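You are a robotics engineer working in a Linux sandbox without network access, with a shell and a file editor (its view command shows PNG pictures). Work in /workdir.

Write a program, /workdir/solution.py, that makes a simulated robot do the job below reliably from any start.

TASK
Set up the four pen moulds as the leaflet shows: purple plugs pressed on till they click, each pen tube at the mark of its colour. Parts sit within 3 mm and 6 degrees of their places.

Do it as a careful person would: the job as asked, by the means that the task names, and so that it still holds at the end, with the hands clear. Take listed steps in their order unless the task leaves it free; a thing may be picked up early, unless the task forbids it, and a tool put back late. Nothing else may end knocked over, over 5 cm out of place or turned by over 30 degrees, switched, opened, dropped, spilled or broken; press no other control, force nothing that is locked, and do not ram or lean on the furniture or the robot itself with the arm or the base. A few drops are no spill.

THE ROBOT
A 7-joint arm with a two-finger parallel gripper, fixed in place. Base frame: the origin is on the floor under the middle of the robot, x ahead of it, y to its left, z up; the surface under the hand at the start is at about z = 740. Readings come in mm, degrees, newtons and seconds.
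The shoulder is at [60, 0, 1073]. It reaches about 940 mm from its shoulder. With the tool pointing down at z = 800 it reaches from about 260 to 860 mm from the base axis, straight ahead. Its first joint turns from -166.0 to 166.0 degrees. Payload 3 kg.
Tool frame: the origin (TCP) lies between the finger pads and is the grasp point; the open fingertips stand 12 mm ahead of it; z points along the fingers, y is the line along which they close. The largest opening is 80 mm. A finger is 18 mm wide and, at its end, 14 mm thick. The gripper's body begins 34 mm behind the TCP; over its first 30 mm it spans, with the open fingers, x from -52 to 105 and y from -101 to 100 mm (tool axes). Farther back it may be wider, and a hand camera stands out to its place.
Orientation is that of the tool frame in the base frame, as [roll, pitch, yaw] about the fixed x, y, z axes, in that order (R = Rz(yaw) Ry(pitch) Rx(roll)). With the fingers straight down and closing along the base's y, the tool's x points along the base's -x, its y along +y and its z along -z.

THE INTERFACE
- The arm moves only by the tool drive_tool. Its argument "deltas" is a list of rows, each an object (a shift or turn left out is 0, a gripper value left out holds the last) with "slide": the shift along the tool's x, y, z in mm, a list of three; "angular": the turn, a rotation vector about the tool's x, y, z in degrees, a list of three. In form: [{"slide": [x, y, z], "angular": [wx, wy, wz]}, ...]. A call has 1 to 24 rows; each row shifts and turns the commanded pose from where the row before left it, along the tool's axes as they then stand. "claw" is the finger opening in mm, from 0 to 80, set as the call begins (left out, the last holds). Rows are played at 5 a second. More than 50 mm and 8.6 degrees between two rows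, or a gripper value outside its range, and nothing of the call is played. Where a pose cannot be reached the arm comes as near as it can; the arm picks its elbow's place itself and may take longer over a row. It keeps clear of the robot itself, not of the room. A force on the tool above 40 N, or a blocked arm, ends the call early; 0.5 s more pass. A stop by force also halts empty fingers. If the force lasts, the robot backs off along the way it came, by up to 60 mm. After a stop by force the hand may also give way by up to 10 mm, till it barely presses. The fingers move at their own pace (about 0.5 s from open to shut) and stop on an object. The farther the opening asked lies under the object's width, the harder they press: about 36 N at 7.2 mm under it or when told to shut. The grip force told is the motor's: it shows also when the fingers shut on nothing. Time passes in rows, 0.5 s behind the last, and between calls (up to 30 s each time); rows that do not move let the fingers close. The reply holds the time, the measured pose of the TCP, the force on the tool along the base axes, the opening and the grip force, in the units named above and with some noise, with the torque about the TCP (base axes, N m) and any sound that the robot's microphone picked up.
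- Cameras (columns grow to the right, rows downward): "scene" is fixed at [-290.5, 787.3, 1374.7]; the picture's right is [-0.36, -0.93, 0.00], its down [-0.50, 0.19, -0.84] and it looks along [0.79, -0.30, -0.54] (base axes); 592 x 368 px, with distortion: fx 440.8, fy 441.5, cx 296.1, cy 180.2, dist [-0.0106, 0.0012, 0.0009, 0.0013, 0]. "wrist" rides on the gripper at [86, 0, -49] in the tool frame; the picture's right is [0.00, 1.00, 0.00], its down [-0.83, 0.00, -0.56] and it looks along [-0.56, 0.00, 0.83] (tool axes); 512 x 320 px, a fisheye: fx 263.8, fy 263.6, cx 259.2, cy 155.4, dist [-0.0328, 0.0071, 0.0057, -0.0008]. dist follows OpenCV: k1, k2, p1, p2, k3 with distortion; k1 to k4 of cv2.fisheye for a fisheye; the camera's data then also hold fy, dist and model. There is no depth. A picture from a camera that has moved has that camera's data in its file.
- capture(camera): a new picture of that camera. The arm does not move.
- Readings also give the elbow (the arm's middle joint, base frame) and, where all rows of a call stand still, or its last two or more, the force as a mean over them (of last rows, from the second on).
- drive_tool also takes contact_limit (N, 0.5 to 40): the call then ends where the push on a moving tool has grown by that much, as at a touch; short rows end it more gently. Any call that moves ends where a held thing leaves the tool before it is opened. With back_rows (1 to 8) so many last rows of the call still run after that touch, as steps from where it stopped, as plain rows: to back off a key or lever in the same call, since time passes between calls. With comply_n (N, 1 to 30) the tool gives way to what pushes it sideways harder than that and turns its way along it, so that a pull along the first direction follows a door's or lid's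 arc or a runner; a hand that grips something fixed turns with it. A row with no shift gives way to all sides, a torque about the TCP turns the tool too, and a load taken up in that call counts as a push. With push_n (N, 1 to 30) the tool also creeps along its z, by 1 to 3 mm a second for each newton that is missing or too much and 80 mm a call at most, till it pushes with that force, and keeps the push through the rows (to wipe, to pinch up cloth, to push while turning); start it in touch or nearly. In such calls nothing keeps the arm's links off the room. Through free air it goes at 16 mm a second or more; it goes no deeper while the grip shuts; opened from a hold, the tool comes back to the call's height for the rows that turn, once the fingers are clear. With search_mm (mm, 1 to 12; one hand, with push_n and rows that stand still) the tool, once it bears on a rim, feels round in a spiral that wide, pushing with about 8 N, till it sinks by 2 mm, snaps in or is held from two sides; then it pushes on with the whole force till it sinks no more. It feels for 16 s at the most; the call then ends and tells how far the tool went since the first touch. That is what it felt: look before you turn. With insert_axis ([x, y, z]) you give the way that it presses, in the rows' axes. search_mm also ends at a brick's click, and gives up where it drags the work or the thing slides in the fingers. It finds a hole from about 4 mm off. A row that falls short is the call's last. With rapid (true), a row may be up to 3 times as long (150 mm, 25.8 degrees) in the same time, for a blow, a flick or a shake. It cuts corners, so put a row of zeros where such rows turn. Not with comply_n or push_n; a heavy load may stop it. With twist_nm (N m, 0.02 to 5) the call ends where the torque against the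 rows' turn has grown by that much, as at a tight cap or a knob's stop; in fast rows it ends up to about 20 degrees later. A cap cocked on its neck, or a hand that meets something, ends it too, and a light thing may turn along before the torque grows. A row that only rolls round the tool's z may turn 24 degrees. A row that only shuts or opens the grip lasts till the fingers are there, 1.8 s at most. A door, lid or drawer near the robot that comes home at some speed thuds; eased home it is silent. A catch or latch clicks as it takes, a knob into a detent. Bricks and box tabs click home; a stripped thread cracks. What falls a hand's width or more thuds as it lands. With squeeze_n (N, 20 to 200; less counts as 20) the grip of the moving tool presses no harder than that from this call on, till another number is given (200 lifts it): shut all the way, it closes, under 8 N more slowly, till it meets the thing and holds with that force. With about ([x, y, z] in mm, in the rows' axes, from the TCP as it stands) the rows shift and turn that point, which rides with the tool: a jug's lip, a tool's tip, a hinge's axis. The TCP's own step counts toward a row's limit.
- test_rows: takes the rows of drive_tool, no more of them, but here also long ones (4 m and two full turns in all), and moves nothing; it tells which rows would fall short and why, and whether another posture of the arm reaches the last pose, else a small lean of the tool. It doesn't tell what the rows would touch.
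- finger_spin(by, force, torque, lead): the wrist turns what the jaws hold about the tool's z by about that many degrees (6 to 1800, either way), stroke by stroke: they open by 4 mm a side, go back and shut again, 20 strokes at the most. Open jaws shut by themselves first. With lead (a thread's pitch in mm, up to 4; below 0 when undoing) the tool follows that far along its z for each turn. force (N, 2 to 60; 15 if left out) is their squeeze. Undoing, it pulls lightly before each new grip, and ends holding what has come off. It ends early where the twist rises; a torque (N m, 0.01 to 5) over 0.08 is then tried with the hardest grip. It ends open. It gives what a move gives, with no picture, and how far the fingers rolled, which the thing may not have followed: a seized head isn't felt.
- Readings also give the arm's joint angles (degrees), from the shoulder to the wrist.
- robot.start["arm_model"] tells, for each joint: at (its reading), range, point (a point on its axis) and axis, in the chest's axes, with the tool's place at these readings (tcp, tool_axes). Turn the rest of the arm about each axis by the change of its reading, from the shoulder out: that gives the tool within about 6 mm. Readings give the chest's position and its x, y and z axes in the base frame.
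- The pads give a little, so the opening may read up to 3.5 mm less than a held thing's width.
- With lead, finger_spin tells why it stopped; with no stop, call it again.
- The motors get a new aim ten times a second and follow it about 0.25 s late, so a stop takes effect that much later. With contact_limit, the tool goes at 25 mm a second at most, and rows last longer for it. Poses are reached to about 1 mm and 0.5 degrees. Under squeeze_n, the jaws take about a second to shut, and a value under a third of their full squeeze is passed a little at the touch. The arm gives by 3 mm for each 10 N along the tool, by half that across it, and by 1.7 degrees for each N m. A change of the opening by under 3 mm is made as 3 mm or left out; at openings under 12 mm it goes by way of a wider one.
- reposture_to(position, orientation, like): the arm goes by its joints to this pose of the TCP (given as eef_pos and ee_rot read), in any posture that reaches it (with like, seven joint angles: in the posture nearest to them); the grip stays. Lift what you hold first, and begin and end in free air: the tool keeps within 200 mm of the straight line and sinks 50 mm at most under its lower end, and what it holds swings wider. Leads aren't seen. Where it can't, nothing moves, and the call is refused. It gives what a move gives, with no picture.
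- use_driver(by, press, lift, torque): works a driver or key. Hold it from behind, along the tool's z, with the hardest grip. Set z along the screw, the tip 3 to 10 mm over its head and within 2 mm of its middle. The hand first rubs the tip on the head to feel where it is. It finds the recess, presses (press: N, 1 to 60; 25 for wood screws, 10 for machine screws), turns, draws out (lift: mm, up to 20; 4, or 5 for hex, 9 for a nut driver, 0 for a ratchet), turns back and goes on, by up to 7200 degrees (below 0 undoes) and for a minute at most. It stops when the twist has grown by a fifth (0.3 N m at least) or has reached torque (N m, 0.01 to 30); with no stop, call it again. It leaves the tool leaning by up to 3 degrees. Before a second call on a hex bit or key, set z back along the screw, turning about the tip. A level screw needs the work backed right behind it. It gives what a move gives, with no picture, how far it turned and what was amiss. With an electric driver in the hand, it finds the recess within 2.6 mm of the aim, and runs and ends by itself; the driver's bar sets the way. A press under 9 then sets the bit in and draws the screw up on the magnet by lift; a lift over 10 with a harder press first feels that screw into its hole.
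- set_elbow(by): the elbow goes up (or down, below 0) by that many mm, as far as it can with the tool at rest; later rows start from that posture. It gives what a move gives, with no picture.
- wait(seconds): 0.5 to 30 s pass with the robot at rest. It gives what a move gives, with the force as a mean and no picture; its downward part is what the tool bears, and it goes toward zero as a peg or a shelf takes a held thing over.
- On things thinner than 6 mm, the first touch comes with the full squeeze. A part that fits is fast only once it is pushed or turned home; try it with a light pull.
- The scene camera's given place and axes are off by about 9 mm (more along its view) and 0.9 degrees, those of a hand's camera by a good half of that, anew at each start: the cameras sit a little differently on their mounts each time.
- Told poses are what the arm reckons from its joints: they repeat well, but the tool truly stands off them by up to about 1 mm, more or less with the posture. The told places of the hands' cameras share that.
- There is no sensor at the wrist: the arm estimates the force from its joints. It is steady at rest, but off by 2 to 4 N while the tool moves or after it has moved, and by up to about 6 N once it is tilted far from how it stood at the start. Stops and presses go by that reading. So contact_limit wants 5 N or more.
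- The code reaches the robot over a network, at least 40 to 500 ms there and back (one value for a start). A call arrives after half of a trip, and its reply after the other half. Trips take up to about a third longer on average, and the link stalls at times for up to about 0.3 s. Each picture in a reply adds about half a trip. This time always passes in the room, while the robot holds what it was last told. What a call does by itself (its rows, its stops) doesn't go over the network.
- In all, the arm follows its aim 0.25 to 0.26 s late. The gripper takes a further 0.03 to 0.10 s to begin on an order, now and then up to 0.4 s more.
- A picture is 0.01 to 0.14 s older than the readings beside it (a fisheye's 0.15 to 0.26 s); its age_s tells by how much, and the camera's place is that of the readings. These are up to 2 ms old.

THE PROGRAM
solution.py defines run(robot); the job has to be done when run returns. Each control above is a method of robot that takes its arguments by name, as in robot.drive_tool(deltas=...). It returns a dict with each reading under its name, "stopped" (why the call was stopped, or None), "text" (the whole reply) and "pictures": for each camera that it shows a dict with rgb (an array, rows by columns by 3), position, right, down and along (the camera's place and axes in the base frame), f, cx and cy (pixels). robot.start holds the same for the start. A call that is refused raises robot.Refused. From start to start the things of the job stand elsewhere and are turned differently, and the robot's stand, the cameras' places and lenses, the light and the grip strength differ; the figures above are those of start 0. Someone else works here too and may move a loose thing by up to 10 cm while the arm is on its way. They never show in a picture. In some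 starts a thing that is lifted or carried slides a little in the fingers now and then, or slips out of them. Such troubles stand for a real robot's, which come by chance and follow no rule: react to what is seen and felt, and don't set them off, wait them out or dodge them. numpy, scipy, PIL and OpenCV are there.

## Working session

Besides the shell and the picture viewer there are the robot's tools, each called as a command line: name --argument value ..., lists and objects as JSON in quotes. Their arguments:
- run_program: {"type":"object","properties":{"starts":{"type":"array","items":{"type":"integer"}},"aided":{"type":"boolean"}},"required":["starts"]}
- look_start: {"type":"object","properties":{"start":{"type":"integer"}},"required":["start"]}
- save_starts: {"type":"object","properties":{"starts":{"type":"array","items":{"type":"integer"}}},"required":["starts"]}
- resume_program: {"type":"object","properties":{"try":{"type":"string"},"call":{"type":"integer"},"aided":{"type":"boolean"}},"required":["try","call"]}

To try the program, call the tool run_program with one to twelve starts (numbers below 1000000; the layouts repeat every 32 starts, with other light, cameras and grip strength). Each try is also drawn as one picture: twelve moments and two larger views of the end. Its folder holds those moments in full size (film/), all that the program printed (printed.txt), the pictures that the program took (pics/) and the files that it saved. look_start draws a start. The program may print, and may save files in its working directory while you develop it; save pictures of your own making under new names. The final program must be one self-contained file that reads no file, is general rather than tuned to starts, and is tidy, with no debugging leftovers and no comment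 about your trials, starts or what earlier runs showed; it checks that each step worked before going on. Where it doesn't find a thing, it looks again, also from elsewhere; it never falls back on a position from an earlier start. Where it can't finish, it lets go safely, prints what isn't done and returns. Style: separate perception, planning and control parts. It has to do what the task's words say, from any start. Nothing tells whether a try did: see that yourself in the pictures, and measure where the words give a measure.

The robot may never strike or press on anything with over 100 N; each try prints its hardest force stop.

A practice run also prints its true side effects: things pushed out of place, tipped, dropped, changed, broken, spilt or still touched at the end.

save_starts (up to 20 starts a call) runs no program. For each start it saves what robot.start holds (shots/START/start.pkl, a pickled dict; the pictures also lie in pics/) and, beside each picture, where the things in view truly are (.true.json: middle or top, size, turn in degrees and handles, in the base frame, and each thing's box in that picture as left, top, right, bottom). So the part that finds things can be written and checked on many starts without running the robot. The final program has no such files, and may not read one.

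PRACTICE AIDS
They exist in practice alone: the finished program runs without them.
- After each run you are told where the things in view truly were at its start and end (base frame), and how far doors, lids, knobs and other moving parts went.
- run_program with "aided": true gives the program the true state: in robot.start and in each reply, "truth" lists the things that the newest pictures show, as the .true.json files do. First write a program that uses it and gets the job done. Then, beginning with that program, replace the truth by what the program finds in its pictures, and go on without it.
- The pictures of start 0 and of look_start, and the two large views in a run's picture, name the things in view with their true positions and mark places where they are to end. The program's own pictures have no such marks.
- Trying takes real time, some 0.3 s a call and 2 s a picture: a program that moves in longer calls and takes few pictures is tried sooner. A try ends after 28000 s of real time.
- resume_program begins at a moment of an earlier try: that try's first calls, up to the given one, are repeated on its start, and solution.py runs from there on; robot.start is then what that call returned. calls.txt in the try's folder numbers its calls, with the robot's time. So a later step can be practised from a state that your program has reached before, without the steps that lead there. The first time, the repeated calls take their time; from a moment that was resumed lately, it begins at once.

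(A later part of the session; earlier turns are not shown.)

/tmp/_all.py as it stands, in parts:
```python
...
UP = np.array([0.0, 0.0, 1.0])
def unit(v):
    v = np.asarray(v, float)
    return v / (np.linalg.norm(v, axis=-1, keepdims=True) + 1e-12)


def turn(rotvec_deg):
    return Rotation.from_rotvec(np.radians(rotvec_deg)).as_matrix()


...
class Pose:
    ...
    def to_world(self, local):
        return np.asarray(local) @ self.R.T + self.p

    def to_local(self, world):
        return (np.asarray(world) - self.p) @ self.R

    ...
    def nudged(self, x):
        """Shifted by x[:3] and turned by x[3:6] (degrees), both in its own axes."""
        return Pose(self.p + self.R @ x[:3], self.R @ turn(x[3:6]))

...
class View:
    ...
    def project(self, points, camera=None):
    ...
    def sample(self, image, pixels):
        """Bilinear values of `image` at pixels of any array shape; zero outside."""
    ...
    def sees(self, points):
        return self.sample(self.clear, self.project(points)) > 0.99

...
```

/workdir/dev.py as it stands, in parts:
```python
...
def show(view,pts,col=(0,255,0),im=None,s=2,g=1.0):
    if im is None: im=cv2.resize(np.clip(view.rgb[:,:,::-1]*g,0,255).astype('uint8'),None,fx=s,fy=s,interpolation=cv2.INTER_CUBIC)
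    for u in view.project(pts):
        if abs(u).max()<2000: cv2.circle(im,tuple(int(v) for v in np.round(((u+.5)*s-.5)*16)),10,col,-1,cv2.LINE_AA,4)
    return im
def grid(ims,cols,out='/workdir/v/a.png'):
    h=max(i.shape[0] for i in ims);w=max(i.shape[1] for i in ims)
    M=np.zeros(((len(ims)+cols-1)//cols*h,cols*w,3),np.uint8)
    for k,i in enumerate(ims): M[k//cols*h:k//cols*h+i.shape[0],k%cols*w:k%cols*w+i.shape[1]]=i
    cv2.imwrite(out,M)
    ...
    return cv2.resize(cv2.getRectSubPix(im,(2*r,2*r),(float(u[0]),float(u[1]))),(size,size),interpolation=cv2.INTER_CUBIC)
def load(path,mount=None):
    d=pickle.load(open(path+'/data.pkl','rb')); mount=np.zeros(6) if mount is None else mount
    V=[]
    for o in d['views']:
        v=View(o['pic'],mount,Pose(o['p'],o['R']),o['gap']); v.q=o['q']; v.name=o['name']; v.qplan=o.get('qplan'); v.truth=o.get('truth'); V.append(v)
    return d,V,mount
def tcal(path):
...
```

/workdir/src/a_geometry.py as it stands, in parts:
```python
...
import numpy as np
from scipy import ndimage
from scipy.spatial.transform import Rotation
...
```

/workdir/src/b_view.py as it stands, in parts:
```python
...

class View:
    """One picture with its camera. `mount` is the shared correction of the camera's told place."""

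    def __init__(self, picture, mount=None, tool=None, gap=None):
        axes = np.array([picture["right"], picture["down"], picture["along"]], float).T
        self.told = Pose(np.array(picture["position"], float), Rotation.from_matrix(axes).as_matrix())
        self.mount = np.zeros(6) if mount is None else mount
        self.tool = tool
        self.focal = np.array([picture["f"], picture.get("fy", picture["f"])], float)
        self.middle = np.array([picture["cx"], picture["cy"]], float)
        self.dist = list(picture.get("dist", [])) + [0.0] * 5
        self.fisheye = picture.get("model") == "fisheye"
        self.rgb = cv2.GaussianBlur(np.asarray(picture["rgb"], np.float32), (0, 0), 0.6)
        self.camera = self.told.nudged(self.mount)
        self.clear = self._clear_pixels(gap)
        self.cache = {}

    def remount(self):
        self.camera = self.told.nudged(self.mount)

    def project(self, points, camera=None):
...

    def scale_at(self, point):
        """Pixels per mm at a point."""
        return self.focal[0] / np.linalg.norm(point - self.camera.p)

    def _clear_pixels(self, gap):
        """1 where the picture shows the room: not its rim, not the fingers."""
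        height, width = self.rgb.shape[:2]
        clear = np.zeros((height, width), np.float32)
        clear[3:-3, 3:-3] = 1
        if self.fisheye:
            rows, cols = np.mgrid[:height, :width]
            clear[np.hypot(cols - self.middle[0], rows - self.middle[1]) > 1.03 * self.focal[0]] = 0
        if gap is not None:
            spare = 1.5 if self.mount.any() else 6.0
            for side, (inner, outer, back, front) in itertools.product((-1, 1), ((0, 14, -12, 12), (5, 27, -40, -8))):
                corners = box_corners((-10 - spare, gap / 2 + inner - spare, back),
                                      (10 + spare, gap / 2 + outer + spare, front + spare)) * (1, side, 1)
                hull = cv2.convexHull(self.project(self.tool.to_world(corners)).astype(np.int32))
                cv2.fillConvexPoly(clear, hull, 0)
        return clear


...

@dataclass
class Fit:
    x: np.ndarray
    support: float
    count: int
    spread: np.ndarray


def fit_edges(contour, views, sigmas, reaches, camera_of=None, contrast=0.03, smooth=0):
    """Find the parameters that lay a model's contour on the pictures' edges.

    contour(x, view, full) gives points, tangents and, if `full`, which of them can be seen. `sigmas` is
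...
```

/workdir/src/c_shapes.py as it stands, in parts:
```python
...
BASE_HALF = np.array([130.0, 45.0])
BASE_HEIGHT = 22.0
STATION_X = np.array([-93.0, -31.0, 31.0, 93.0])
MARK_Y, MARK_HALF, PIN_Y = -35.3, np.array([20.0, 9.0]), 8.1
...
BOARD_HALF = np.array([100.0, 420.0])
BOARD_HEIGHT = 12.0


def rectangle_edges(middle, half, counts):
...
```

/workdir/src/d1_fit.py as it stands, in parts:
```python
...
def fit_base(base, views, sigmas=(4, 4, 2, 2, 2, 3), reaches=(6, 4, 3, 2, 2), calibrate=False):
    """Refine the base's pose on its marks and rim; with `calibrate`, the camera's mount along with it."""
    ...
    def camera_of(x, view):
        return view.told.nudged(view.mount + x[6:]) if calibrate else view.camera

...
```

```bash
cd /workdir
cat > t5.py <<'EOF'
from dev import *
d,V,m=load('runs/008_start19')
grid([cv2.resize(np.clip(V[i].rgb[:,:,::-1],0,255).astype('uint8'),None,fx=1.25,fy=1.25) for i in (0,1,2,3,4,5,6,8,9)],3)
EOF
python3 t5.py
```

```text
(no output)
```

View /workdir/v/a.png

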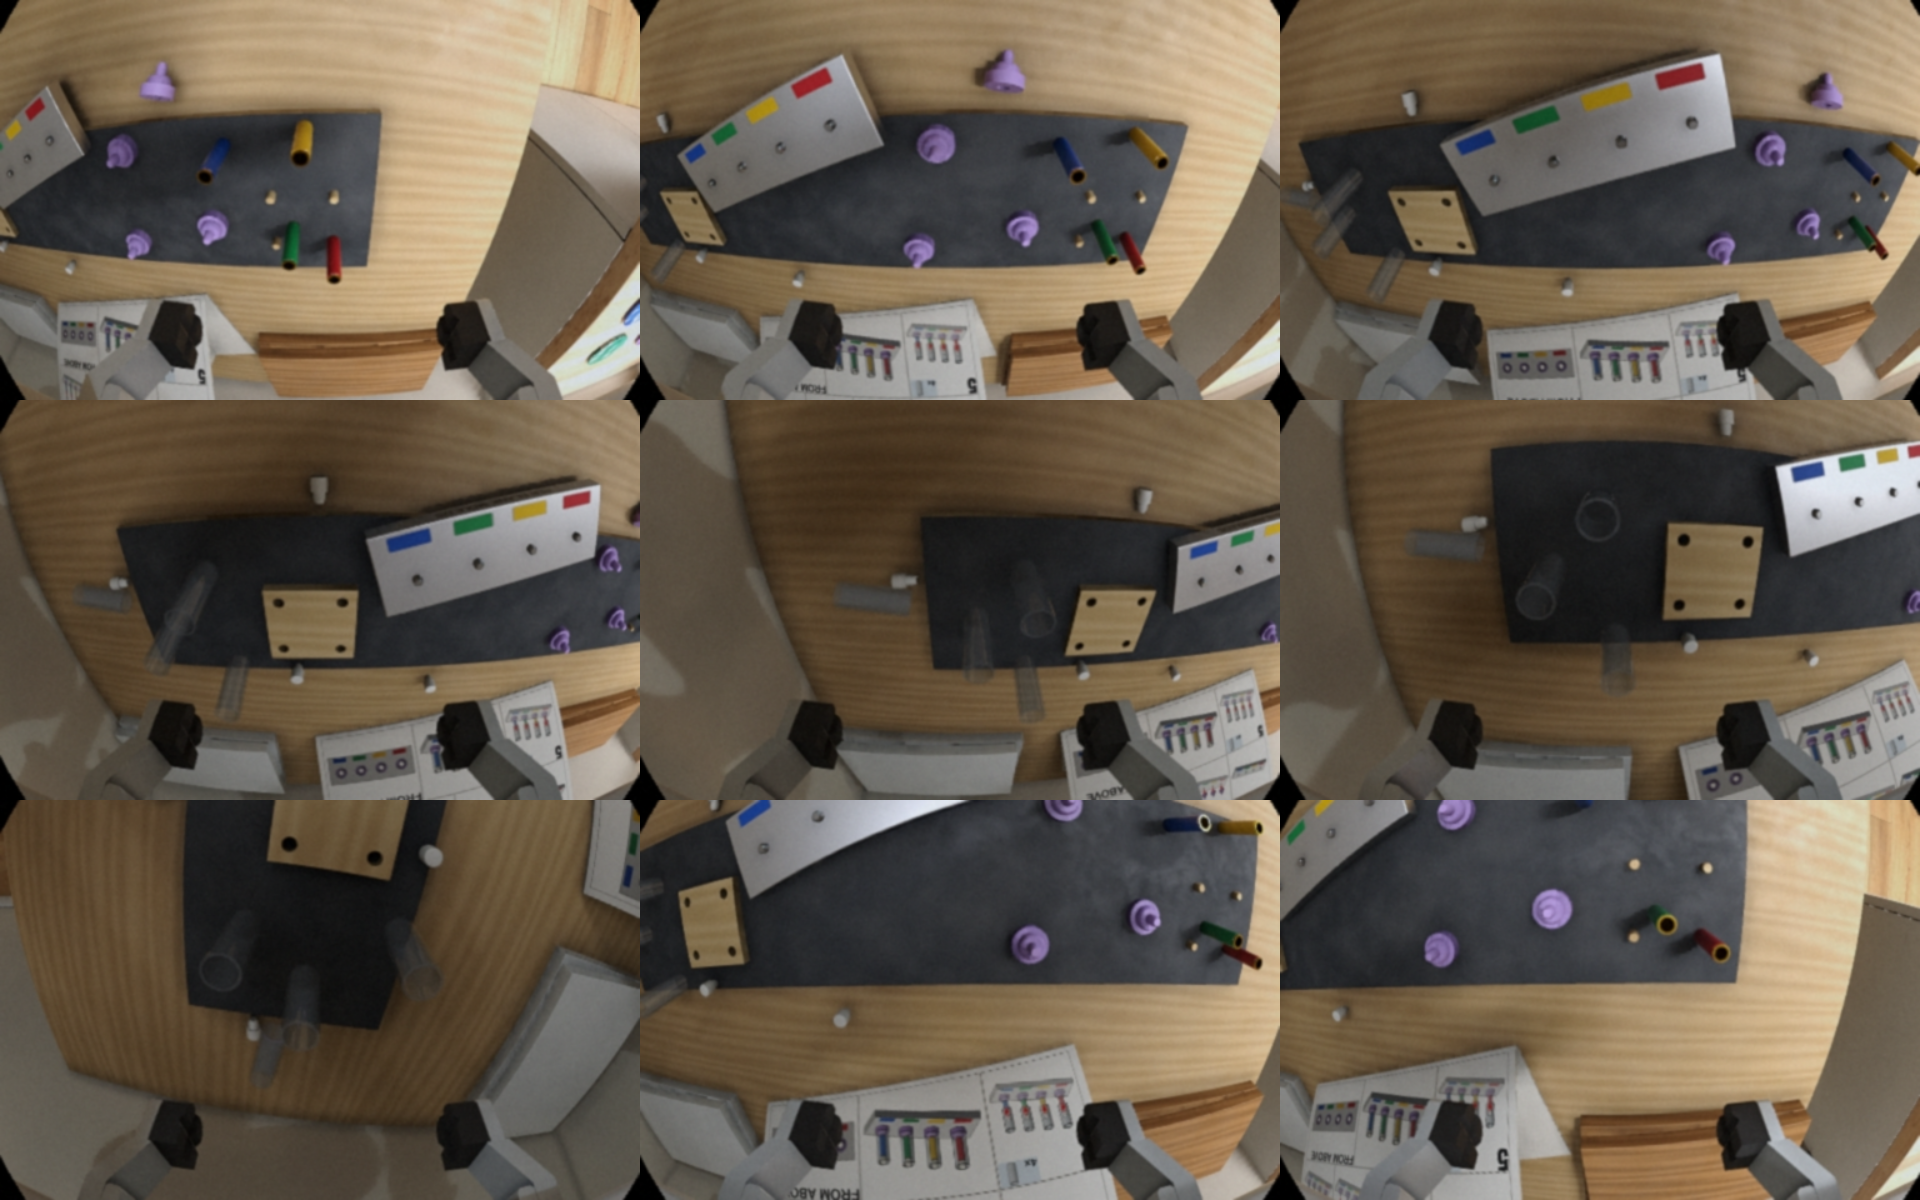

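```bash
cd /workdir && cat > t6.py <<'EOF'
from dev import *
RUNS=sorted(glob.glob('runs/00[78]_start*'),key=lambda s:int(s.split('start')[1]))
cal={}
for r in RUNS:
    d,V,m,B,f=tcal(r); cal[r]=(m,B.p,B.R)
    mat=Pose(*d['mat'])
    def col(P,all_=False):
        out=[]
        for v in V:
            P=np.atleast_2d(P); ok=v.sees(P)&(np.linalg.norm(P-v.camera.p,axis=1)<380)
            out+=list(v.sample(v.rgb,v.project(P))[ok])
        return np.array(out)
    w=np.median(col(B.to_world([[x,28,0] for x in range(-110,111,20)])),0); wb=w/w.mean()
    def uv(c):
        c=c/wb+4; a=np.c_[np.log(c[:,0]/c[:,1]),np.log(c[:,2]/c[:,1])]
        m=np.median(a,0); return '%5.2f %5.2f'%tuple(m)+'|%3d'%np.median(c.max(1))
    T=d['start']['truth']; by=lambda n:np.array([t['centre'] for t in T if t['name']==n],float)
    s=[uv(col(by('foot plug')-[0,0,4]))]+[uv(col(c)) for c in by('pen tube')]+[uv(col(by('top stopper')+[0,0,4]))]
    s+=[uv(col(mat.to_world([[x,y,0] for x in(-60,0,60) for y in range(-380,380,40)]))),uv(col(mat.to_world([[x,y,-12] for x in(-160,160) for y in range(-380,380,40)])))]
    print(r[-7:].strip('_start').rjust(2),w.round(),'  '.join(s))
    if len(cal)%4==1: print('      marks'+' '*26,'  '.join(uv(col(B.to_world([x,MARK_Y,0]))) for x in STATION_X))
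pickle.dump(cal,open('cal.pkl','wb'))
EOF
echo "                    plug             red              yellow           green            blue             stopper          mat              wood"; python3 t6.py
```

```text
                    plug             red              yellow           green            blue             stopper          mat              wood
 1 [123. 117. 115.]  0.17  0.43|139   1.09 -0.12| 80   0.26 -1.32| 91  -0.91 -0.53| 49  -0.40  0.68| 73  -0.01 -0.03|122  -0.05  0.06| 64   0.15 -0.31|123
      marks                            1.51  0.15|155   0.16 -1.69|194  -1.17 -0.50|125  -0.67  0.75|161
 2 [179. 183. 182.]  0.19  0.39|163   1.47  0.07| 87   0.17 -0.92|215  -0.89 -0.55| 70  -0.63  0.73| 79   0.01 -0.03|177  -0.03  0.04| 77   0.16 -0.32|169
 7 [169. 156. 137.]  0.21  0.41|135   1.37 -0.09| 69   0.13 -0.69|223  -0.99 -0.59| 47  -0.61  0.66| 73  -0.01 -0.02|145  -0.00  0.00| 84   0.16 -0.31|125
 8 [158. 155. 150.]  0.18  0.39|178   1.42  0.02| 98   0.32 -1.55|129  -1.04 -0.60| 73  -0.42  0.53|251   0.00 -0.03|154  -0.02  0.03| 97   0.16 -0.34|155
10 [161. 153. 135.]  0.19  0.43|133   1.37 -0.08| 70   0.15 -0.57|210  -0.71 -0.47| 53  -0.19  0.62| 75  -0.01  0.01|165  -0.03  0.04| 68   0.16 -0.33|150
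      marks                            1.33  0.07|167   0.17 -1.53|192  -1.24 -0.59|114  -0.72  0.79|148
13 [146. 143. 138.]  0.16  0.38|215   1.29 -0.01| 81   0.32 -1.49|125  -1.19 -0.57| 71  -0.35  0.62| 79  -0.01 -0.01|177  -0.05  0.04| 87   0.14 -0.28|159
16 [136. 130. 122.]  0.21  0.43|121   1.45 -0.11| 71   0.30 -1.82| 90  -1.04 -0.61| 60  -0.82  0.72| 63  -0.01 -0.01|133  -0.03  0.04| 57   0.17 -0.33|118
19 [134. 134. 134.]  0.19  0.38|136   1.15  0.02| 64   0.33 -1.52|115  -1.06 -0.59| 57  -0.38  0.69| 66   0.00 -0.02|133  -0.03  0.05| 62   0.18 -0.32|117
20 [158. 158. 158.]  0.18  0.40|165   1.50  0.02| 69   0.15 -0.71|209  -1.19 -0.61| 61  -0.78  0.79| 94  -0.00 -0.01|175  -0.05  0.07| 77   0.15 -0.27|158
      marks                            1.24  0.13|158   0.17 -1.53|202  -1.27 -0.51|133  -0.82  0.75|174
25 [169. 164. 159.]  0.20  0.36|162   1.36 -0.12| 74   0.34 -1.81| 98  -1.10 -0.65| 62  -0.66  0.74| 80   0.00 -0.04|174  -0.02  0.01| 61   0.17 -0.36|154
27 [150. 151. 147.]  0.18  0.40|162   1.42 -0.02| 85   0.05 -0.62|235  -0.91 -0.60| 62  -0.69  0.75| 73  -0.00 -0.01|168  -0.03  0.04| 78   0.16 -0.32|151
30 [180. 181. 176.]  0.19  0.36|163   1.42  0.02| 84   0.32 -1.83|128  -1.15 -0.67| 59  -0.46  0.55|168   0.00 -0.04|169  -0.04  0.02| 64   0.17 -0.34|153
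31 [103.  99.  91.]  0.19  0.45|104   0.60  0.08|197   0.34 -1.57| 68  -1.04 -0.59| 53  -0.53  0.75| 48  -0.02 -0.01| 93  -0.04  0.05| 51   0.19 -0.34| 88
      marks                            1.38  0.11|108   0.19 -1.78|123  -1.30 -0.59| 69  -0.76  0.84| 93
```

```bash
cd /workdir && python3 - <<'EOF'
s=open('src/b_view.py').read()
s=s.replace('''    def scale_at(self, point):''','''    def cover(self, points, grow=0):
        """The pixels that the convex hull of densely sampled points covers."""
        mask = np.zeros(self.clear.shape, np.uint8)
        hull = cv2.convexHull(np.round(self.project(points)).astype(np.int32))
        cv2.fillConvexPoly(mask, hull, 1)
        return cv2.dilate(mask, np.ones((2 * grow + 1,) * 2, np.uint8)) > 0

    def rays(self):
        """The direction, in the base frame, in which each pixel of the hand's camera looks."""
        rows, cols = np.mgrid[:self.clear.shape[0], :self.clear.shape[1]]
        xy = (np.dstack([cols, rows]) - self.middle) / self.focal
        angles = np.linspace(0, 1.45, 200)
        radii = self.project(np.c_[np.sin(angles), 0 * angles, np.cos(angles)], Pose(np.zeros(3), np.eye(3)))
        t = np.interp(np.linalg.norm(xy, axis=2), (radii[:, 0] - self.middle[0]) / self.focal[0], angles)
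        return np.dstack([unit(xy) * np.sin(t)[..., None], np.cos(t)]) @ self.camera.R.T

    def scale_at(self, point):''')
open('src/b_view.py','w').write(s)
s=open('dev.py').read()
s+='''
RUNS={int(r.split('start')[1]):r for r in sorted(glob.glob('/workdir/runs/00[78]_start*'))}
def lcal(n):
    r=RUNS[n]; m,p,R=pickle.load(open('/workdir/cal.pkl','rb'))[r.replace('/workdir/','')]
    d,V,m=load(r,m.copy()); return d,V,m,Pose(p,R)
'''
open('dev.py','w').write(s)
EOF
cat > t7.py <<'EOF'
from dev import *
def fit_board(board, views, sigmas=(15, 25, 0, 0, 0, 2), reaches=(24, 16, 10, 6, 3, 2)):
    points, tangents = rectangle_edges((0, 0), BOARD_HALF, (12, 40))
    outward = unit(points * (1 - tangents))
    def contour(x, view, full):
        pose = board.nudged(x)
        faces = ((board.to_local(view.camera.p) - points) * outward).sum(1) > 0
        edge = pose.to_world(points - np.outer(faces, UP) * BOARD_HEIGHT)
        return edge, tangents @ pose.R.T, np.linalg.norm(edge - view.camera.p, axis=1) < 420
    fit = fit_edges(contour, views, sigmas, reaches, contrast=0.1)
    return board.nudged(fit.x), fit
if __name__=='__main__':
  M={}
  for n in sorted(RUNS):
    d,V,m,B=lcal(n); t=time.time()
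    b,f=fit_board(Pose(*d['mat']),V[:11]); b2,f2=fit_board(b,V[:11],sigmas=(3,3,3,0,0,1),reaches=(3,2,2)); M[n]=(b.p,b.R)
    print(n,b.p,round(b.heading,2),f.x,round(f.support,2),f2.x[2].round(1),round(f2.support,2),round(time.time()-t,1))
  pickle.dump(M,open('mats.pkl','wb'))
EOF
python3 t7.py
```

```text
1 [ 606.21 -147.73  752.  ] -1.44 [ 7.87 22.19  0.    0.    0.    0.06] 0.69 -1.4 0.7 0.0
2 [555.78 -41.54 752.  ] -0.0 [  7.78 -25.54   0.     0.     0.    -0.  ] 0.81 -1.1 0.81 0.0
7 [558.36   8.56 752.  ] -0.1 [  4.36 -11.44   0.     0.     0.    -0.1 ] 0.18 -1.4 0.19 0.0
8 [388.07 539.47 752.  ] 44.83 [-9.55 15.85  0.    0.    0.   -1.67] 0.74 -1.7 0.85 0.0
10 [598.45 398.97 752.  ] 44.99 [ 7.28  0.95  0.    0.    0.   -0.01] 0.57 -2.6 0.85 0.0
13 [458.55 469.02 752.  ] 44.99 [-12.11 -24.6    0.     0.     0.    -0.01] 0.74 -0.7 0.75 0.0
16 [606.08 -42.73 752.  ] -0.0 [-1.92 33.27  0.    0.    0.   -0.  ] 0.71 -1.8 0.77 0.0
19 [558.14 374.9  752.  ] 45.32 [-2.24 12.43  0.    0.    0.    0.32] 0.65 -1.9 0.75 0.0
20 [527.67 466.46 752.  ] 45.74 [ 9.58 -3.66  0.    0.    0.   -0.76] 0.58 -1.8 0.69 0.0
25 [705.75  11.25 752.  ] 1.91 [-16.2   14.78   0.     0.     0.     0.41] 0.77 -0.9 0.78 0.0
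27 [616.92 310.94 752.  ] 44.49 [11.53  2.89  0.    0.    0.    0.99] 0.73 -2.2 0.86 0.0
30 [564.52 361.72 752.  ] 44.99 [-1.05 -7.4   0.    0.    0.   -0.01] 0.65 -1.9 0.76 0.0
31 [605.74   6.97 752.  ] -0.04 [-14.26  22.97   0.     0.     0.    -0.04] 0.79 -1.0 0.8 0.0
```

```bash
cd /workdir && cat > t8.py <<'EOF'
from t7 import *
M=pickle.load(open('mats.pkl','rb'))
d,V,m,B=lcal(7); b=Pose(*M[7]); P=b.to_world(rectangle_edges((0,0),BOARD_HALF,(12,40))[0])
grid([show(V[i],P,s=1) for i in (0,2,4,5,7,9)],3)
EOF
python3 t8.py
```

```text
(no output)
```

View /workdir/v/a.png

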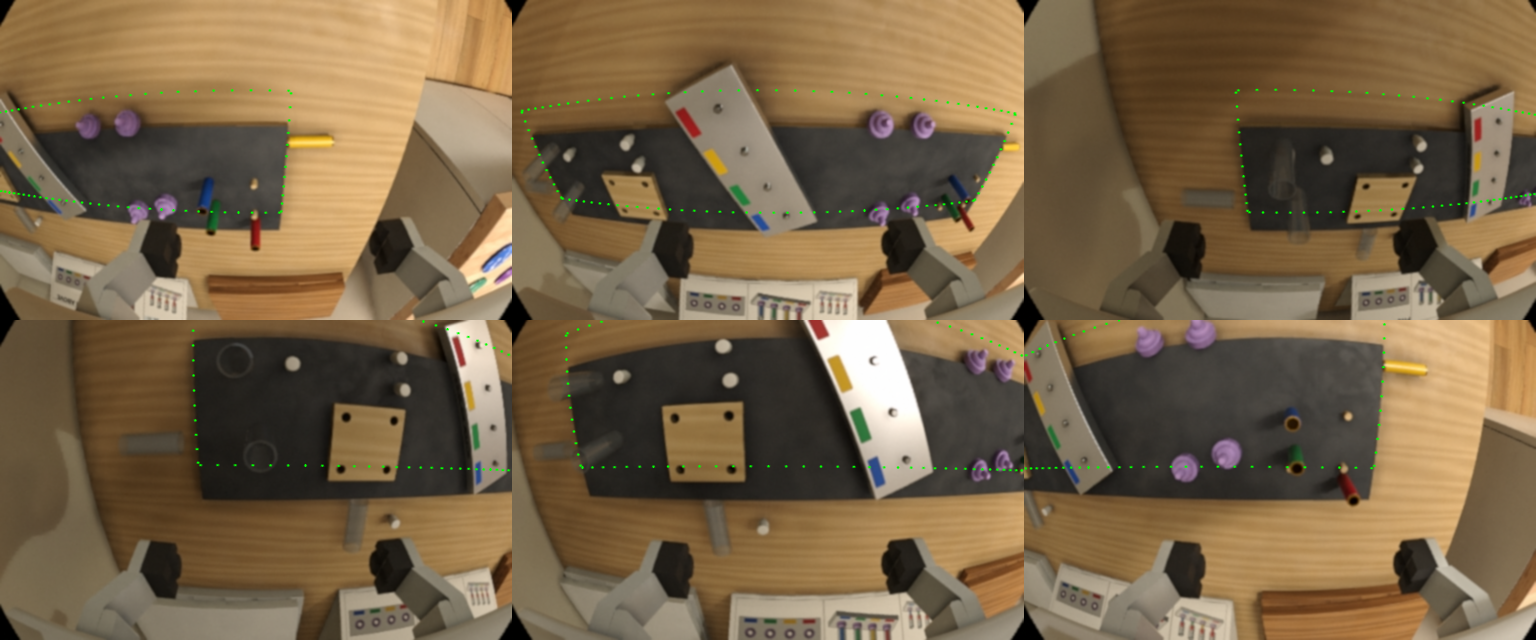

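```bash
cd /workdir && cat > src/d2_ground.py <<'EOF'


# ======================================================================================================
# Perception: the board and the base
# ======================================================================================================

def ramp(x, start, end):
    return np.clip((x - start) / (end - start), 0, 1).astype(np.float32)


class Grid:
    """A level raster in the axes of `frame`; rows run along its x, columns along its y."""

    def __init__(self, frame, low, high, cell):
        self.frame, self.low, self.cell = frame, np.array(low, float), cell
        self.xy = np.dstack(np.meshgrid(*(np.arange(a, b, cell) for a, b in zip(low, high)), indexing="ij"))
        self.shape = self.xy.shape[:2]

    def points(self, z=0.0):
        return self.frame.to_world(np.dstack([self.xy, np.full(self.shape, z)]))

    def index(self, points):
        cells = np.rint((self.frame.to_local(points)[..., :2] - self.low) / self.cell).astype(int)
        return cells[..., 0].clip(0, self.shape[0] - 1), cells[..., 1].clip(0, self.shape[1] - 1)

    def gather(self, views, image_of, z=0.0):
        """What the pictures show at height z, near views counting most, and how well each cell is seen."""
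        points, total, weight = self.points(z), 0.0, 0.0
        for view in views:
            pixels, image = view.project(points), np.atleast_3d(image_of(view))
            share = (view.sample(view.clear, pixels) * view.trust(points))[..., None]
            total, weight = total + share * np.atleast_3d(view.sample(image, pixels)), weight + share
        return (total / (weight + 0.02)).astype(np.float32), weight[..., 0].astype(np.float32)


def paints(view):
    """How much each pixel has the colour of a mark or tube (one layer a colour) and of a plug."""
    if "paints" not in view.cache:
        red, blue = view.chroma()
        view.cache["paints"] = np.dstack([
            ramp(red, 0.45, 0.8) * ramp(red + 0.8 * blue, 0.2, 0.5),
            ramp(blue, -0.55, -0.85) * ramp(red + 0.5 * blue, 0.2, 0.0) * ramp(red, -0.15, 0.0),
            ramp(red, -0.25, -0.5) * ramp(blue, 0.0, -0.2),
            ramp(blue - red, 0.45, 0.75) * ramp(red, 0.0, -0.15) * ramp(blue, 0.1, 0.3),
            ramp(red, 0.03, 0.11) * ramp(blue, 0.12, 0.25)])
    return view.cache["paints"]


def find_board(views, height):
    """The dark work board's rough pose: the best place for a dark, cool rectangle on the table."""
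    def darkness(view):
        value = np.log((view.rgb[..., 0] + 6) / (view.rgb[..., 2] + 6)) + 0.5 * np.log(view.rgb.mean(2) + 6)
        return np.clip(2 * (np.percentile(value[view.clear > 0], 60) - value), -0.5, 1).astype(np.float32)

    def box(image, margin):
        size = tuple(int(2 * (half + margin) / grid.cell) | 1 for half in BOARD_HALF[::-1])
        return cv2.boxFilter(image, -1, size, normalize=False, borderType=cv2.BORDER_CONSTANT)

    grid = Grid(Pose(height * UP, np.eye(3)), (-1200, -1200), (1201, 1201), 6.0)
    dark, seen = grid.gather(views, darkness)
    seen = (seen > 0.05).astype(np.float32)
    x, y = grid.xy[..., 0], grid.xy[..., 1]
    best = (-np.inf, None)
    for heading in np.arange(-90, 90, 1.5):
        spin = cv2.getRotationMatrix2D(((grid.shape[0] - 1) / 2,) * 2, -heading, 1)
        value, count = (cv2.warpAffine(image, spin, grid.shape) for image in (dark[..., 0] * seen, seen))
        inner, area = box(value, 0), box(count, 0)
        score = inner / (area + 100) - (box(value, 50) - inner) / (box(count, 50) - area + 100)
        score *= np.minimum(area * grid.cell ** 2 / (2.8 * BOARD_HALF.prod()), 1)
        score[(x < 300) | (x > 950) | (np.abs(y) > 500)] = -np.inf
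        cell = np.unravel_index(score.argmax(), score.shape)
        if score[cell] > best[0]:
            best = (score[cell], Pose(height * UP, turn(heading * UP)).nudged(np.r_[grid.xy[cell], np.zeros(4)]))
    return best[1]


def fit_board(board, views, sigmas=(8, 8, 2, 0, 0, 1.5), reaches=(14, 10, 6, 3, 2, 2)):
    points, tangents = rectangle_edges((0, 0), BOARD_HALF - 0.4, (12, 40))
    outward = unit(points * (1 - tangents))

    def contour(x, view, full):
        side_shows = ((board.to_local(view.camera.p) - points) * outward).sum(1) > 0
        edge = board.nudged(x).to_world(points - np.outer(side_shows, UP) * BOARD_HEIGHT)
        return edge, tangents @ board.R.T, np.linalg.norm(edge - view.camera.p, axis=1) < 420

    fit = fit_edges(contour, views, sigmas, reaches, contrast=0.1)
    return board.nudged(fit.x), fit


def find_base(board, views):
    """The base's rough pose from the row of its four marks, or None."""
    grid = Grid(board, *WORK_AREA, 4.0)
    marks = cv2.blur(grid.gather(views, lambda view: paints(view)[..., :4], BASE_HEIGHT)[0], (5, 5))
    best = (0.12, None)
    for heading in np.arange(0, 360, 3.0):
        R = turn(heading * UP)
        shifts = np.c_[STATION_X, np.full(4, MARK_Y)] @ R[:2, :2].T / grid.cell
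        found = np.array([cv2.warpAffine(marks[..., k], np.array([[1, 0, -dy], [0, 1, -dx]]), grid.shape[::-1])
                          for k, (dx, dy) in enumerate(shifts)])
        score = (np.sort(found, 0)[:3] + 0.01).prod(0) ** (1 / 3)
        cell = np.unravel_index(score.argmax(), score.shape)
        if score[cell] > best[0]:
            best = (score[cell], board @ Pose(np.r_[grid.xy[cell], BASE_HEIGHT], R))
    return best[1]


def white_of(base, views):
    """The colour cast of the pictures, read from the base's white top."""
    points = base.to_world([(x, 32, 0) for x in range(-115, 116, 10)])
    colours = np.vstack([view.sample(view.rgb, view.project(points))[view.sees(points)] for view in views])
    colours = colours[colours.max(1) < 245]
    return np.median(colours / colours.mean(1, keepdims=True), 0) if len(colours) else np.ones(3)
EOF
python3 - <<'EOF'
s=open('src/b_view.py').read()
s=s.replace('''class View:
    """One picture with its camera. `mount` is the shared correction of the camera's told place."""

    def __init__(self, picture, mount=None, tool=None, gap=None):''','''@dataclass
class Calibration:
    """What all pictures of one camera share: the correction of its told place, and its colour cast."""
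    mount: np.ndarray = field(default_factory=lambda: np.zeros(6))
    white: np.ndarray = field(default_factory=lambda: np.ones(3))


class View:
    """One picture with its camera."""

    def __init__(self, picture, calibration, tool=None, gap=None):''')
s=s.replace('''        self.mount = np.zeros(6) if mount is None else mount
        self.tool = tool
''','''        self.calibration, self.tool, self.gap = calibration, tool, gap
''')
s=s.replace('''        self.camera = self.told.nudged(self.mount)
        self.clear = self._clear_pixels(gap)
        self.cache = {}

    def remount(self):
        self.camera = self.told.nudged(self.mount)
''','''        self.recalibrate()

    def recalibrate(self):
        self.camera = self.told.nudged(self.calibration.mount)
        self.clear = self._clear_pixels(self.gap)
        self.cache = {}

    def chroma(self):
        """The logarithms of red over green and of blue over green."""
        logs = np.log(self.rgb / self.calibration.white + 4).astype(np.float32)
        return logs[..., 0] - logs[..., 1], logs[..., 2] - logs[..., 1]

    def trust(self, points):
        """The weight of this picture's evidence about points: full from near by, fading with distance."""
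        if not self.fisheye:
            return np.ones(np.shape(points)[:-1])
        return 1 / (1 + (((points - self.camera.p) ** 2).sum(-1) / 340 ** 2) ** 3)
''')
s=s.replace("1.5 if self.mount.any()","1.5 if self.calibration.mount.any()")
open('src/b_view.py','w').write(s)
s=open('src/d1_fit.py').read()
s=s.replace("view.mount + x[6:]","view.calibration.mount + x[6:]")
open('src/d1_fit.py','w').write(s)
s=open('src/c_shapes.py').read()
s=s.replace("BOARD_HEIGHT = 12.0\n","BOARD_HEIGHT = 12.0\nWORK_AREA = ((-320, -580), (210, 620))\n")
open('src/c_shapes.py','w').write(s)
s=open('dev.py').read()
a=s.index('def load(')
s=s[:a]+'''def load(path,cal=None):
    d=pickle.load(open(path+'/data.pkl','rb')); cal=cal or Calibration()
    V=[]
    for o in d['views']:
        v=View(o['pic'],cal,Pose(o['p'],o['R']),o['gap']); v.q=o['q']; v.name=o['name']; v.truth=o.get('truth'); V.append(v)
    return d,V,cal
RUNS={int(r.split('start')[1]):r for r in sorted(glob.glob('/workdir/runs/00[78]_start*'))}
def lcal(n):
    m,w,B,M=pickle.load(open('/workdir/cal.pkl','rb'))[n]
    d,V,cal=load(RUNS[n],Calibration(m.copy(),w)); return d,V,Pose(*B),Pose(*M)
'''
open('dev.py','w').write(s)
EOF
cat > t9.py <<'EOF'
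from dev import *
out={}
for n in sorted(RUNS):
    d,V,cal=load(RUNS[n]); t=time.time()
    m0=find_board([View(d['start']['pictures']['scene'],Calibration())],752)
    m1=find_board(V[:11],752); B0=find_base(m1,V[:11])
    W=[v for v in V if np.linalg.norm(v.told.p-B0.p)<380]
    B,f=fit_base(B0,W,sigmas=(8,8,3,2,2,4),reaches=(16,12,8,6,4,3,2,2),calibrate=True); cal.mount+=f.x[6:]; cal.white=white_of(B,W)
    for v in V: v.recalibrate()
    M,g=fit_board(m1,V[:11]); T=[t for t in d['start']['truth'] if t['name']=='pen mould base'][0]
    print(n,M.to_local(m0.p)[:2].round(),g.x[[0,1,2,5]].round(1),round(g.support,2),'base',f.x[[0,1,5]].round(),round(f.support,2),(B.p-T['centre']).round(1),round(B.heading-T['yaw'],1),cal.white,round(time.time()-t,1))
    out[n]=(cal.mount,cal.white,(B.p,B.R),(M.p,M.R))
pickle.dump(out,open('cal.pkl','wb'))
EOF
python3 t9.py
```

```text
1 [-10. -18.] [-1.9  6.1 -0.7  0. ] 0.72 base [ 7. -8. -2.] 0.87 [-1.1 -0.1  6.5] -0.4 [1.03 0.99 0.98] 1.0
2 [-10.  23.] [ 3.9  0.5 -0.4  0. ] 0.81 base [ 3. -5.  0.] 0.92 [0.1 0.3 6.6] 0.1 [0.99 1.01 0.99] 1.1
7 [-37.   4.] [ 1.   2.1 -9.   0.1] 0.48 base [ 1. -3. -1.] 0.49 [-10.9   5.7  -1.6] -0.2 [1.09 1.01 0.9 ] 1.1
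8 [  8. -11.] [ 2.  10.4 -1.1 -0.1] 0.86 base [-3. -3. -0.] 0.94 [ 0.4 -0.6  6.4] -0.1 [1.04 1.01 0.95] 1.1
10 [-3.  4.] [-2.7  1.9 -1.8 -0. ] 0.86 base [-2. -4. -0.] 0.93 [-0.7 -0.5  5.5] -0.0 [1.08 1.02 0.9 ] 1.0
13 [10. 29.] [1.9 7.4 0.  0. ] 0.75 base [-0. -4.  0.] 0.86 [-0.  -0.5  7. ] 0.0 [1.03 1.01 0.96] 1.1
16 [  5. -29.] [ 6.6  5.4 -1.2 -0. ] 0.77 base [-7. -7.  1.] 0.92 [ 0.2 -0.1  5.8] -0.3 [1.05 1.01 0.94] 1.1
19 [-0. -8.] [ 0.4  2.4 -1.2  0.3] 0.76 base [ 2.  1. -0.] 0.93 [-0.1 -0.2  6.1] -0.1 [1.01 1.   1.  ] 1.1
20 [-6.  1.] [-0.1 -1.  -1.  -0.8] 0.69 base [-5. -2.  1.] 0.91 [-0.4 -0.2  6.1] 0.0 [1.   1.   1.01] 1.0
25 [ 14. -17.] [-2.1 -7.2 -0.2  0.4] 0.78 base [-3. -9.  1.] 0.95 [ 0.4 -0.3  6.3] -0.6 [1.04 1.   0.96] 1.0
27 [-8.  1.] [ 2.5 -0.  -1.5 -0.5] 0.87 base [ 4.  1. -1.] 0.93 [-1.   0.9  5.8] 0.5 [1.01 1.01 0.98] 1.0
30 [-2. 11.] [ 1.5  1.2 -1.2 -0. ] 0.78 base [-5. -1. -0.] 0.92 [-0.5 -1.4  6.2] -0.2 [1.01 1.01 0.97] 1.0
31 [ 12. -25.] [ 6.  -5.  -0.4 -0. ] 0.81 base [ 5.  5. -0.] 0.9 [-0.1 -0.8  6.6] -0.0 [1.06 1.01 0.93] 1.0
```

```bash
cd /workdir && python3 - <<'EOF'
s=open('src/d2_ground.py').read()
s=s.replace('''def white_of(base, views):''','''def calibrate(base, views):
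    """Correct the hand camera's mount and colour cast on the base's marks. Gives the base's pose and fit."""
    calibration, marks = views[0].calibration, np.c_[STATION_X, np.full(4, MARK_Y), np.zeros(4)]
    sightings = []
    for view, k in itertools.product(views, range(4)):
        where = base.to_world(marks[k])
        _, _, stats, middles = cv2.connectedComponentsWithStats((paints(view)[..., k] > 0.4).astype(np.uint8))
        scale = view.scale_at(where)
        off = np.linalg.norm(middles - view.project(where), axis=1) / scale
        off[np.abs(np.log(stats[:, 4] / (3.2 * MARK_HALF.prod() * scale ** 2))) > 0.8] = np.inf
        if off.min() < 30:
            sightings.append((view, marks[k], middles[off.argmin()]))

    def misses(x):
        pose = base.nudged(x[:6])
        return np.concatenate([x / (10, 10, 2, 2, 2, 4, 6, 6, 8, 1, 1, 1)] + [
            view.project(pose.to_world(mark), view.told.nudged(calibration.mount + x[6:])) - pixel
            for view, mark, pixel in sightings])

    x = optimize.least_squares(misses, np.zeros(12), loss="soft_l1").x
    calibration.mount += x[6:]
    base, fit = fit_base(base.nudged(x[:6]), views, calibrate=True)
    calibration.mount += fit.x[6:]
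    for view in views:
        view.recalibrate()
    calibration.white = white_of(base, views)
    return base, fit


def white_of(base, views):''')
open('src/d2_ground.py','w').write(s)
s=open('src/a_geometry.py').read()
s=s.replace("from scipy import ndimage","from scipy import ndimage, optimize")
open('src/a_geometry.py','w').write(s)
s=open('t9.py').read()
s=s.replace("B,f=fit_base(B0,W,sigmas=(8,8,3,2,2,4),reaches=(16,12,8,6,4,3,2,2),calibrate=True); cal.mount+=f.x[6:]; cal.white=white_of(B,W)","B,f=calibrate(B0,W)").replace("f.x[[0,1,5]].round()","f.x[6:9].round(1),cal.mount.round(1)").replace("cal.white,round","round")
open('t9.py','w').write(s)
EOF
python3 t9.py
```

```text
1 [-10. -18.] [-1.9  6.1 -0.7  0. ] 0.72 base [ 0.2 -0.  -0.1] [ 2.9 -7.9  1.3 -0.4  0.3  0.5] 0.87 [-1.1 -0.1  6.5] -0.4 1.2
2 [-10.  23.] [ 3.9  0.5 -0.4  0. ] 0.81 base [-0.5  0.3  0.2] [-1.3  2.5 -4.3 -0.4 -0.   0.3] 0.92 [0.1 0.3 6.6] 0.1 1.1
7 [-48.   9.] [11.9 -3.2 -0.8  0.1] 0.68 base [-0.4  0.   0.2] [-8.6  4.3 -0.2 -0.9  0.5 -0.2] 0.92 [-0.1  0.4  6.7] -0.2 1.2
8 [  8. -11.] [ 2.  10.4 -1.  -0.1] 0.86 base [ 0.2 -0.8  0.8] [  0.6   0.3 -12.3  -0.3   0.5  -0.4] 0.94 [ 0.4 -0.6  6.4] -0.1 1.2
10 [-3.  4.] [-2.7  1.9 -1.8 -0. ] 0.86 base [-0.1 -0.8  1. ] [ 1.6 -1.1 -2.   0.1  0.2  0.2] 0.93 [-0.7 -0.6  5.5] -0.0 1.3
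13 [10. 29.] [1.9 7.4 0.  0. ] 0.75 base [0.2 0.1 0.1] [ 2.6 -0.9 -2.1 -0.3  0.1  0.2] 0.86 [-0.  -0.5  7. ] 0.0 1.2
16 [  5. -29.] [ 6.6  5.4 -1.2 -0. ] 0.78 base [0.  0.8 0.3] [-0.4  1.2 -1.1 -0.5  0.4  0.2] 0.92 [ 0.2 -0.1  5.8] -0.3 1.2
19 [-0. -8.] [ 0.4  2.4 -1.2  0.3] 0.76 base [ 0.1 -0.9  1. ] [ 2.4 -3.5  1.8 -0.8 -0.   0.2] 0.93 [-0.1 -0.2  6.1] -0.1 1.2
20 [-6.  1.] [-0.1 -1.  -1.  -0.8] 0.69 base [-0.3  0.3 -0.1] [-0.6 -2.7 -4.  -0.3  0.1  0.1] 0.91 [-0.4 -0.2  6.1] 0.0 1.1
25 [ 14. -17.] [-2.1 -7.2 -0.2  0.4] 0.78 base [0.1 0.4 0.6] [-5.8 -1.5  5.2  0.3 -0.3  0.2] 0.96 [ 0.4 -0.3  6.3] -0.6 1.1
27 [-8.  1.] [ 2.5 -0.  -1.5 -0.5] 0.87 base [-0.1 -0.9  1. ] [-5.  -0.1  4.1 -0.3  0.1 -0. ] 0.93 [-1.   0.9  5.8] 0.5 1.2
30 [-2. 11.] [ 1.5  1.2 -1.2 -0. ] 0.78 base [-0.2 -0.2  0.5] [ 0.2 -0.8 -2.  -0.5  0.1  0.5] 0.92 [-0.5 -1.4  6.2] -0.2 1.2
31 [ 12. -25.] [ 6.  -5.  -0.5 -0. ] 0.81 base [ 0.  -0.5  0.7] [-3.   3.6  9.2 -0.1  0.1 -0.3] 0.9 [-0.1 -0.8  6.6] -0.0 1.2
```

```bash
cd /workdir && python3 - <<'EOF'
s=open('src/b_view.py').read()
a=s.index("    def cover("); b=s.index("    def scale_at(")
s=s[:a]+'''    def rays(self):
        """The direction, in the base frame, in which each pixel of the hand's camera looks."""
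        rows, cols = np.mgrid[:self.clear.shape[0], :self.clear.shape[1]]
        xy = (np.dstack([cols, rows]) - self.middle) / self.focal
        angles = np.linspace(0, 1.45, 200)
        radii = self.project(np.c_[np.sin(angles), 0 * angles, np.cos(angles)], Pose(np.zeros(3), np.eye(3)))
        t = np.interp(np.linalg.norm(xy, axis=2), (radii[:, 0] - self.middle[0]) / self.focal[0], angles)
        return np.dstack([unit(xy) * np.sin(t)[..., None], np.cos(t)]) @ self.camera.R.T

    def covered_by(self, rays, pose, low, high):
        """The pixels that show a box."""
        eye, local = pose.to_local(self.camera.p), rays @ pose.R + 1e-9
        ends = (np.array(low) - eye) / local, (np.array(high) - eye) / local
        return np.maximum(np.minimum(*ends).max(2), 0) < np.maximum(*ends).min(2)

'''+s[b:]
open('src/b_view.py','w').write(s)
EOF
cat > t10.py <<'EOF'
from dev import *
def find_fixtures(board, base, views):
    grid = Grid(board, -BOARD_HALF, BOARD_HALF + 1, 2.0)
    def wood(view):
        red, blue = view.chroma()
        return ramp(red - blue, 0.15, 0.3) * ramp(blue, -0.7, -0.55) * ramp(red, 0.45, 0.3)
    share = np.maximum(*(grid.gather(views, wood, z)[0][..., 0] for z in (5, 11)))
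    return grid, share
def smooth_ground(value, mask, tolerance):
    weight = mask.astype(np.float32)
    small = lambda a: cv2.resize(a, None, fx=0.25, fy=0.25, interpolation=cv2.INTER_AREA)
    for sigma in (12, 7, 5, 5):
        total, share = (cv2.GaussianBlur(small(a), (0, 0), sigma) for a in (weight * value, weight))
        ground = cv2.resize(total / (share + 1e-6), value.shape[::-1])
        rise = (value - ground) / tolerance
        weight = mask / (1 + np.where(rise > 0, rise, rise / 3) ** 2) ** 2
    return ground
def oddity(view, board, base, grid, fixtures):
    rays = view.rays()
    eye = view.camera.p
    at = lambda z: eye + rays * ((board.p[2] + z - eye[2]) / np.minimum(rays[..., 2], -0.05))[..., None]
    free = (view.clear > 0) & ~view.covered_by(rays, base, np.r_[-BASE_HALF - 2, -BASE_HEIGHT], np.r_[BASE_HALF + 2, 1]) & (paints(view).max(2) < 0.3)
    for z in (0, 6, 12): free &= ~fixtures[grid.index(at(z))]
    on_board = view.covered_by(rays, board, np.r_[-BOARD_HALF, -BOARD_HEIGHT], np.r_[BOARD_HALF, 0])
    spot = board.to_local(at(-BOARD_HEIGHT))[..., :2]
    on_table = ~on_board & (spot > WORK_AREA[0]).all(2) & (spot < WORK_AREA[1]).all(2)
    red, blue = view.chroma()
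    light = np.log(view.rgb.mean(2) + 4)
    odd, known = np.zeros_like(light), np.zeros_like(light)
    for mask, value, tolerance in ((on_board, light, 0.08), (on_table, blue - red, 0.06)):
        mask = cv2.erode((mask & free).astype(np.uint8), np.ones((5, 5), np.uint8)).astype(np.float32)
        odd += mask * (value - smooth_ground(value, mask, tolerance)) / tolerance
        known += mask
    return odd, known
if __name__=='__main__':
    ims=[]
    for n in map(int,sys.argv[1:]):
        d,V,B,M=lcal(n); g,sh=find_fixtures(M,B,V[:11])
        fx=cv2.dilate((sh>0.7).astype('uint8'),np.ones((3,3),'uint8'))>0; fx[:2]=fx[-2:]=0; fx[:,:2]=fx[:,-2:]=0
        for i in (4,5,6):
            t=time.time(); o,k=oddity(V[i],M,B,g,fx)
            im=np.dstack([np.clip(o*40+60,0,255)]*3); im[k==0]=(90,0,0); ims.append(im.astype('uint8'))
        print(time.time()-t)
    grid(ims,3)
EOF
python3 t10.py 19 8 31 7
```

```text
0.08800053596496582
0.07259583473205566
0.07105207443237305
0.07096195220947266
```

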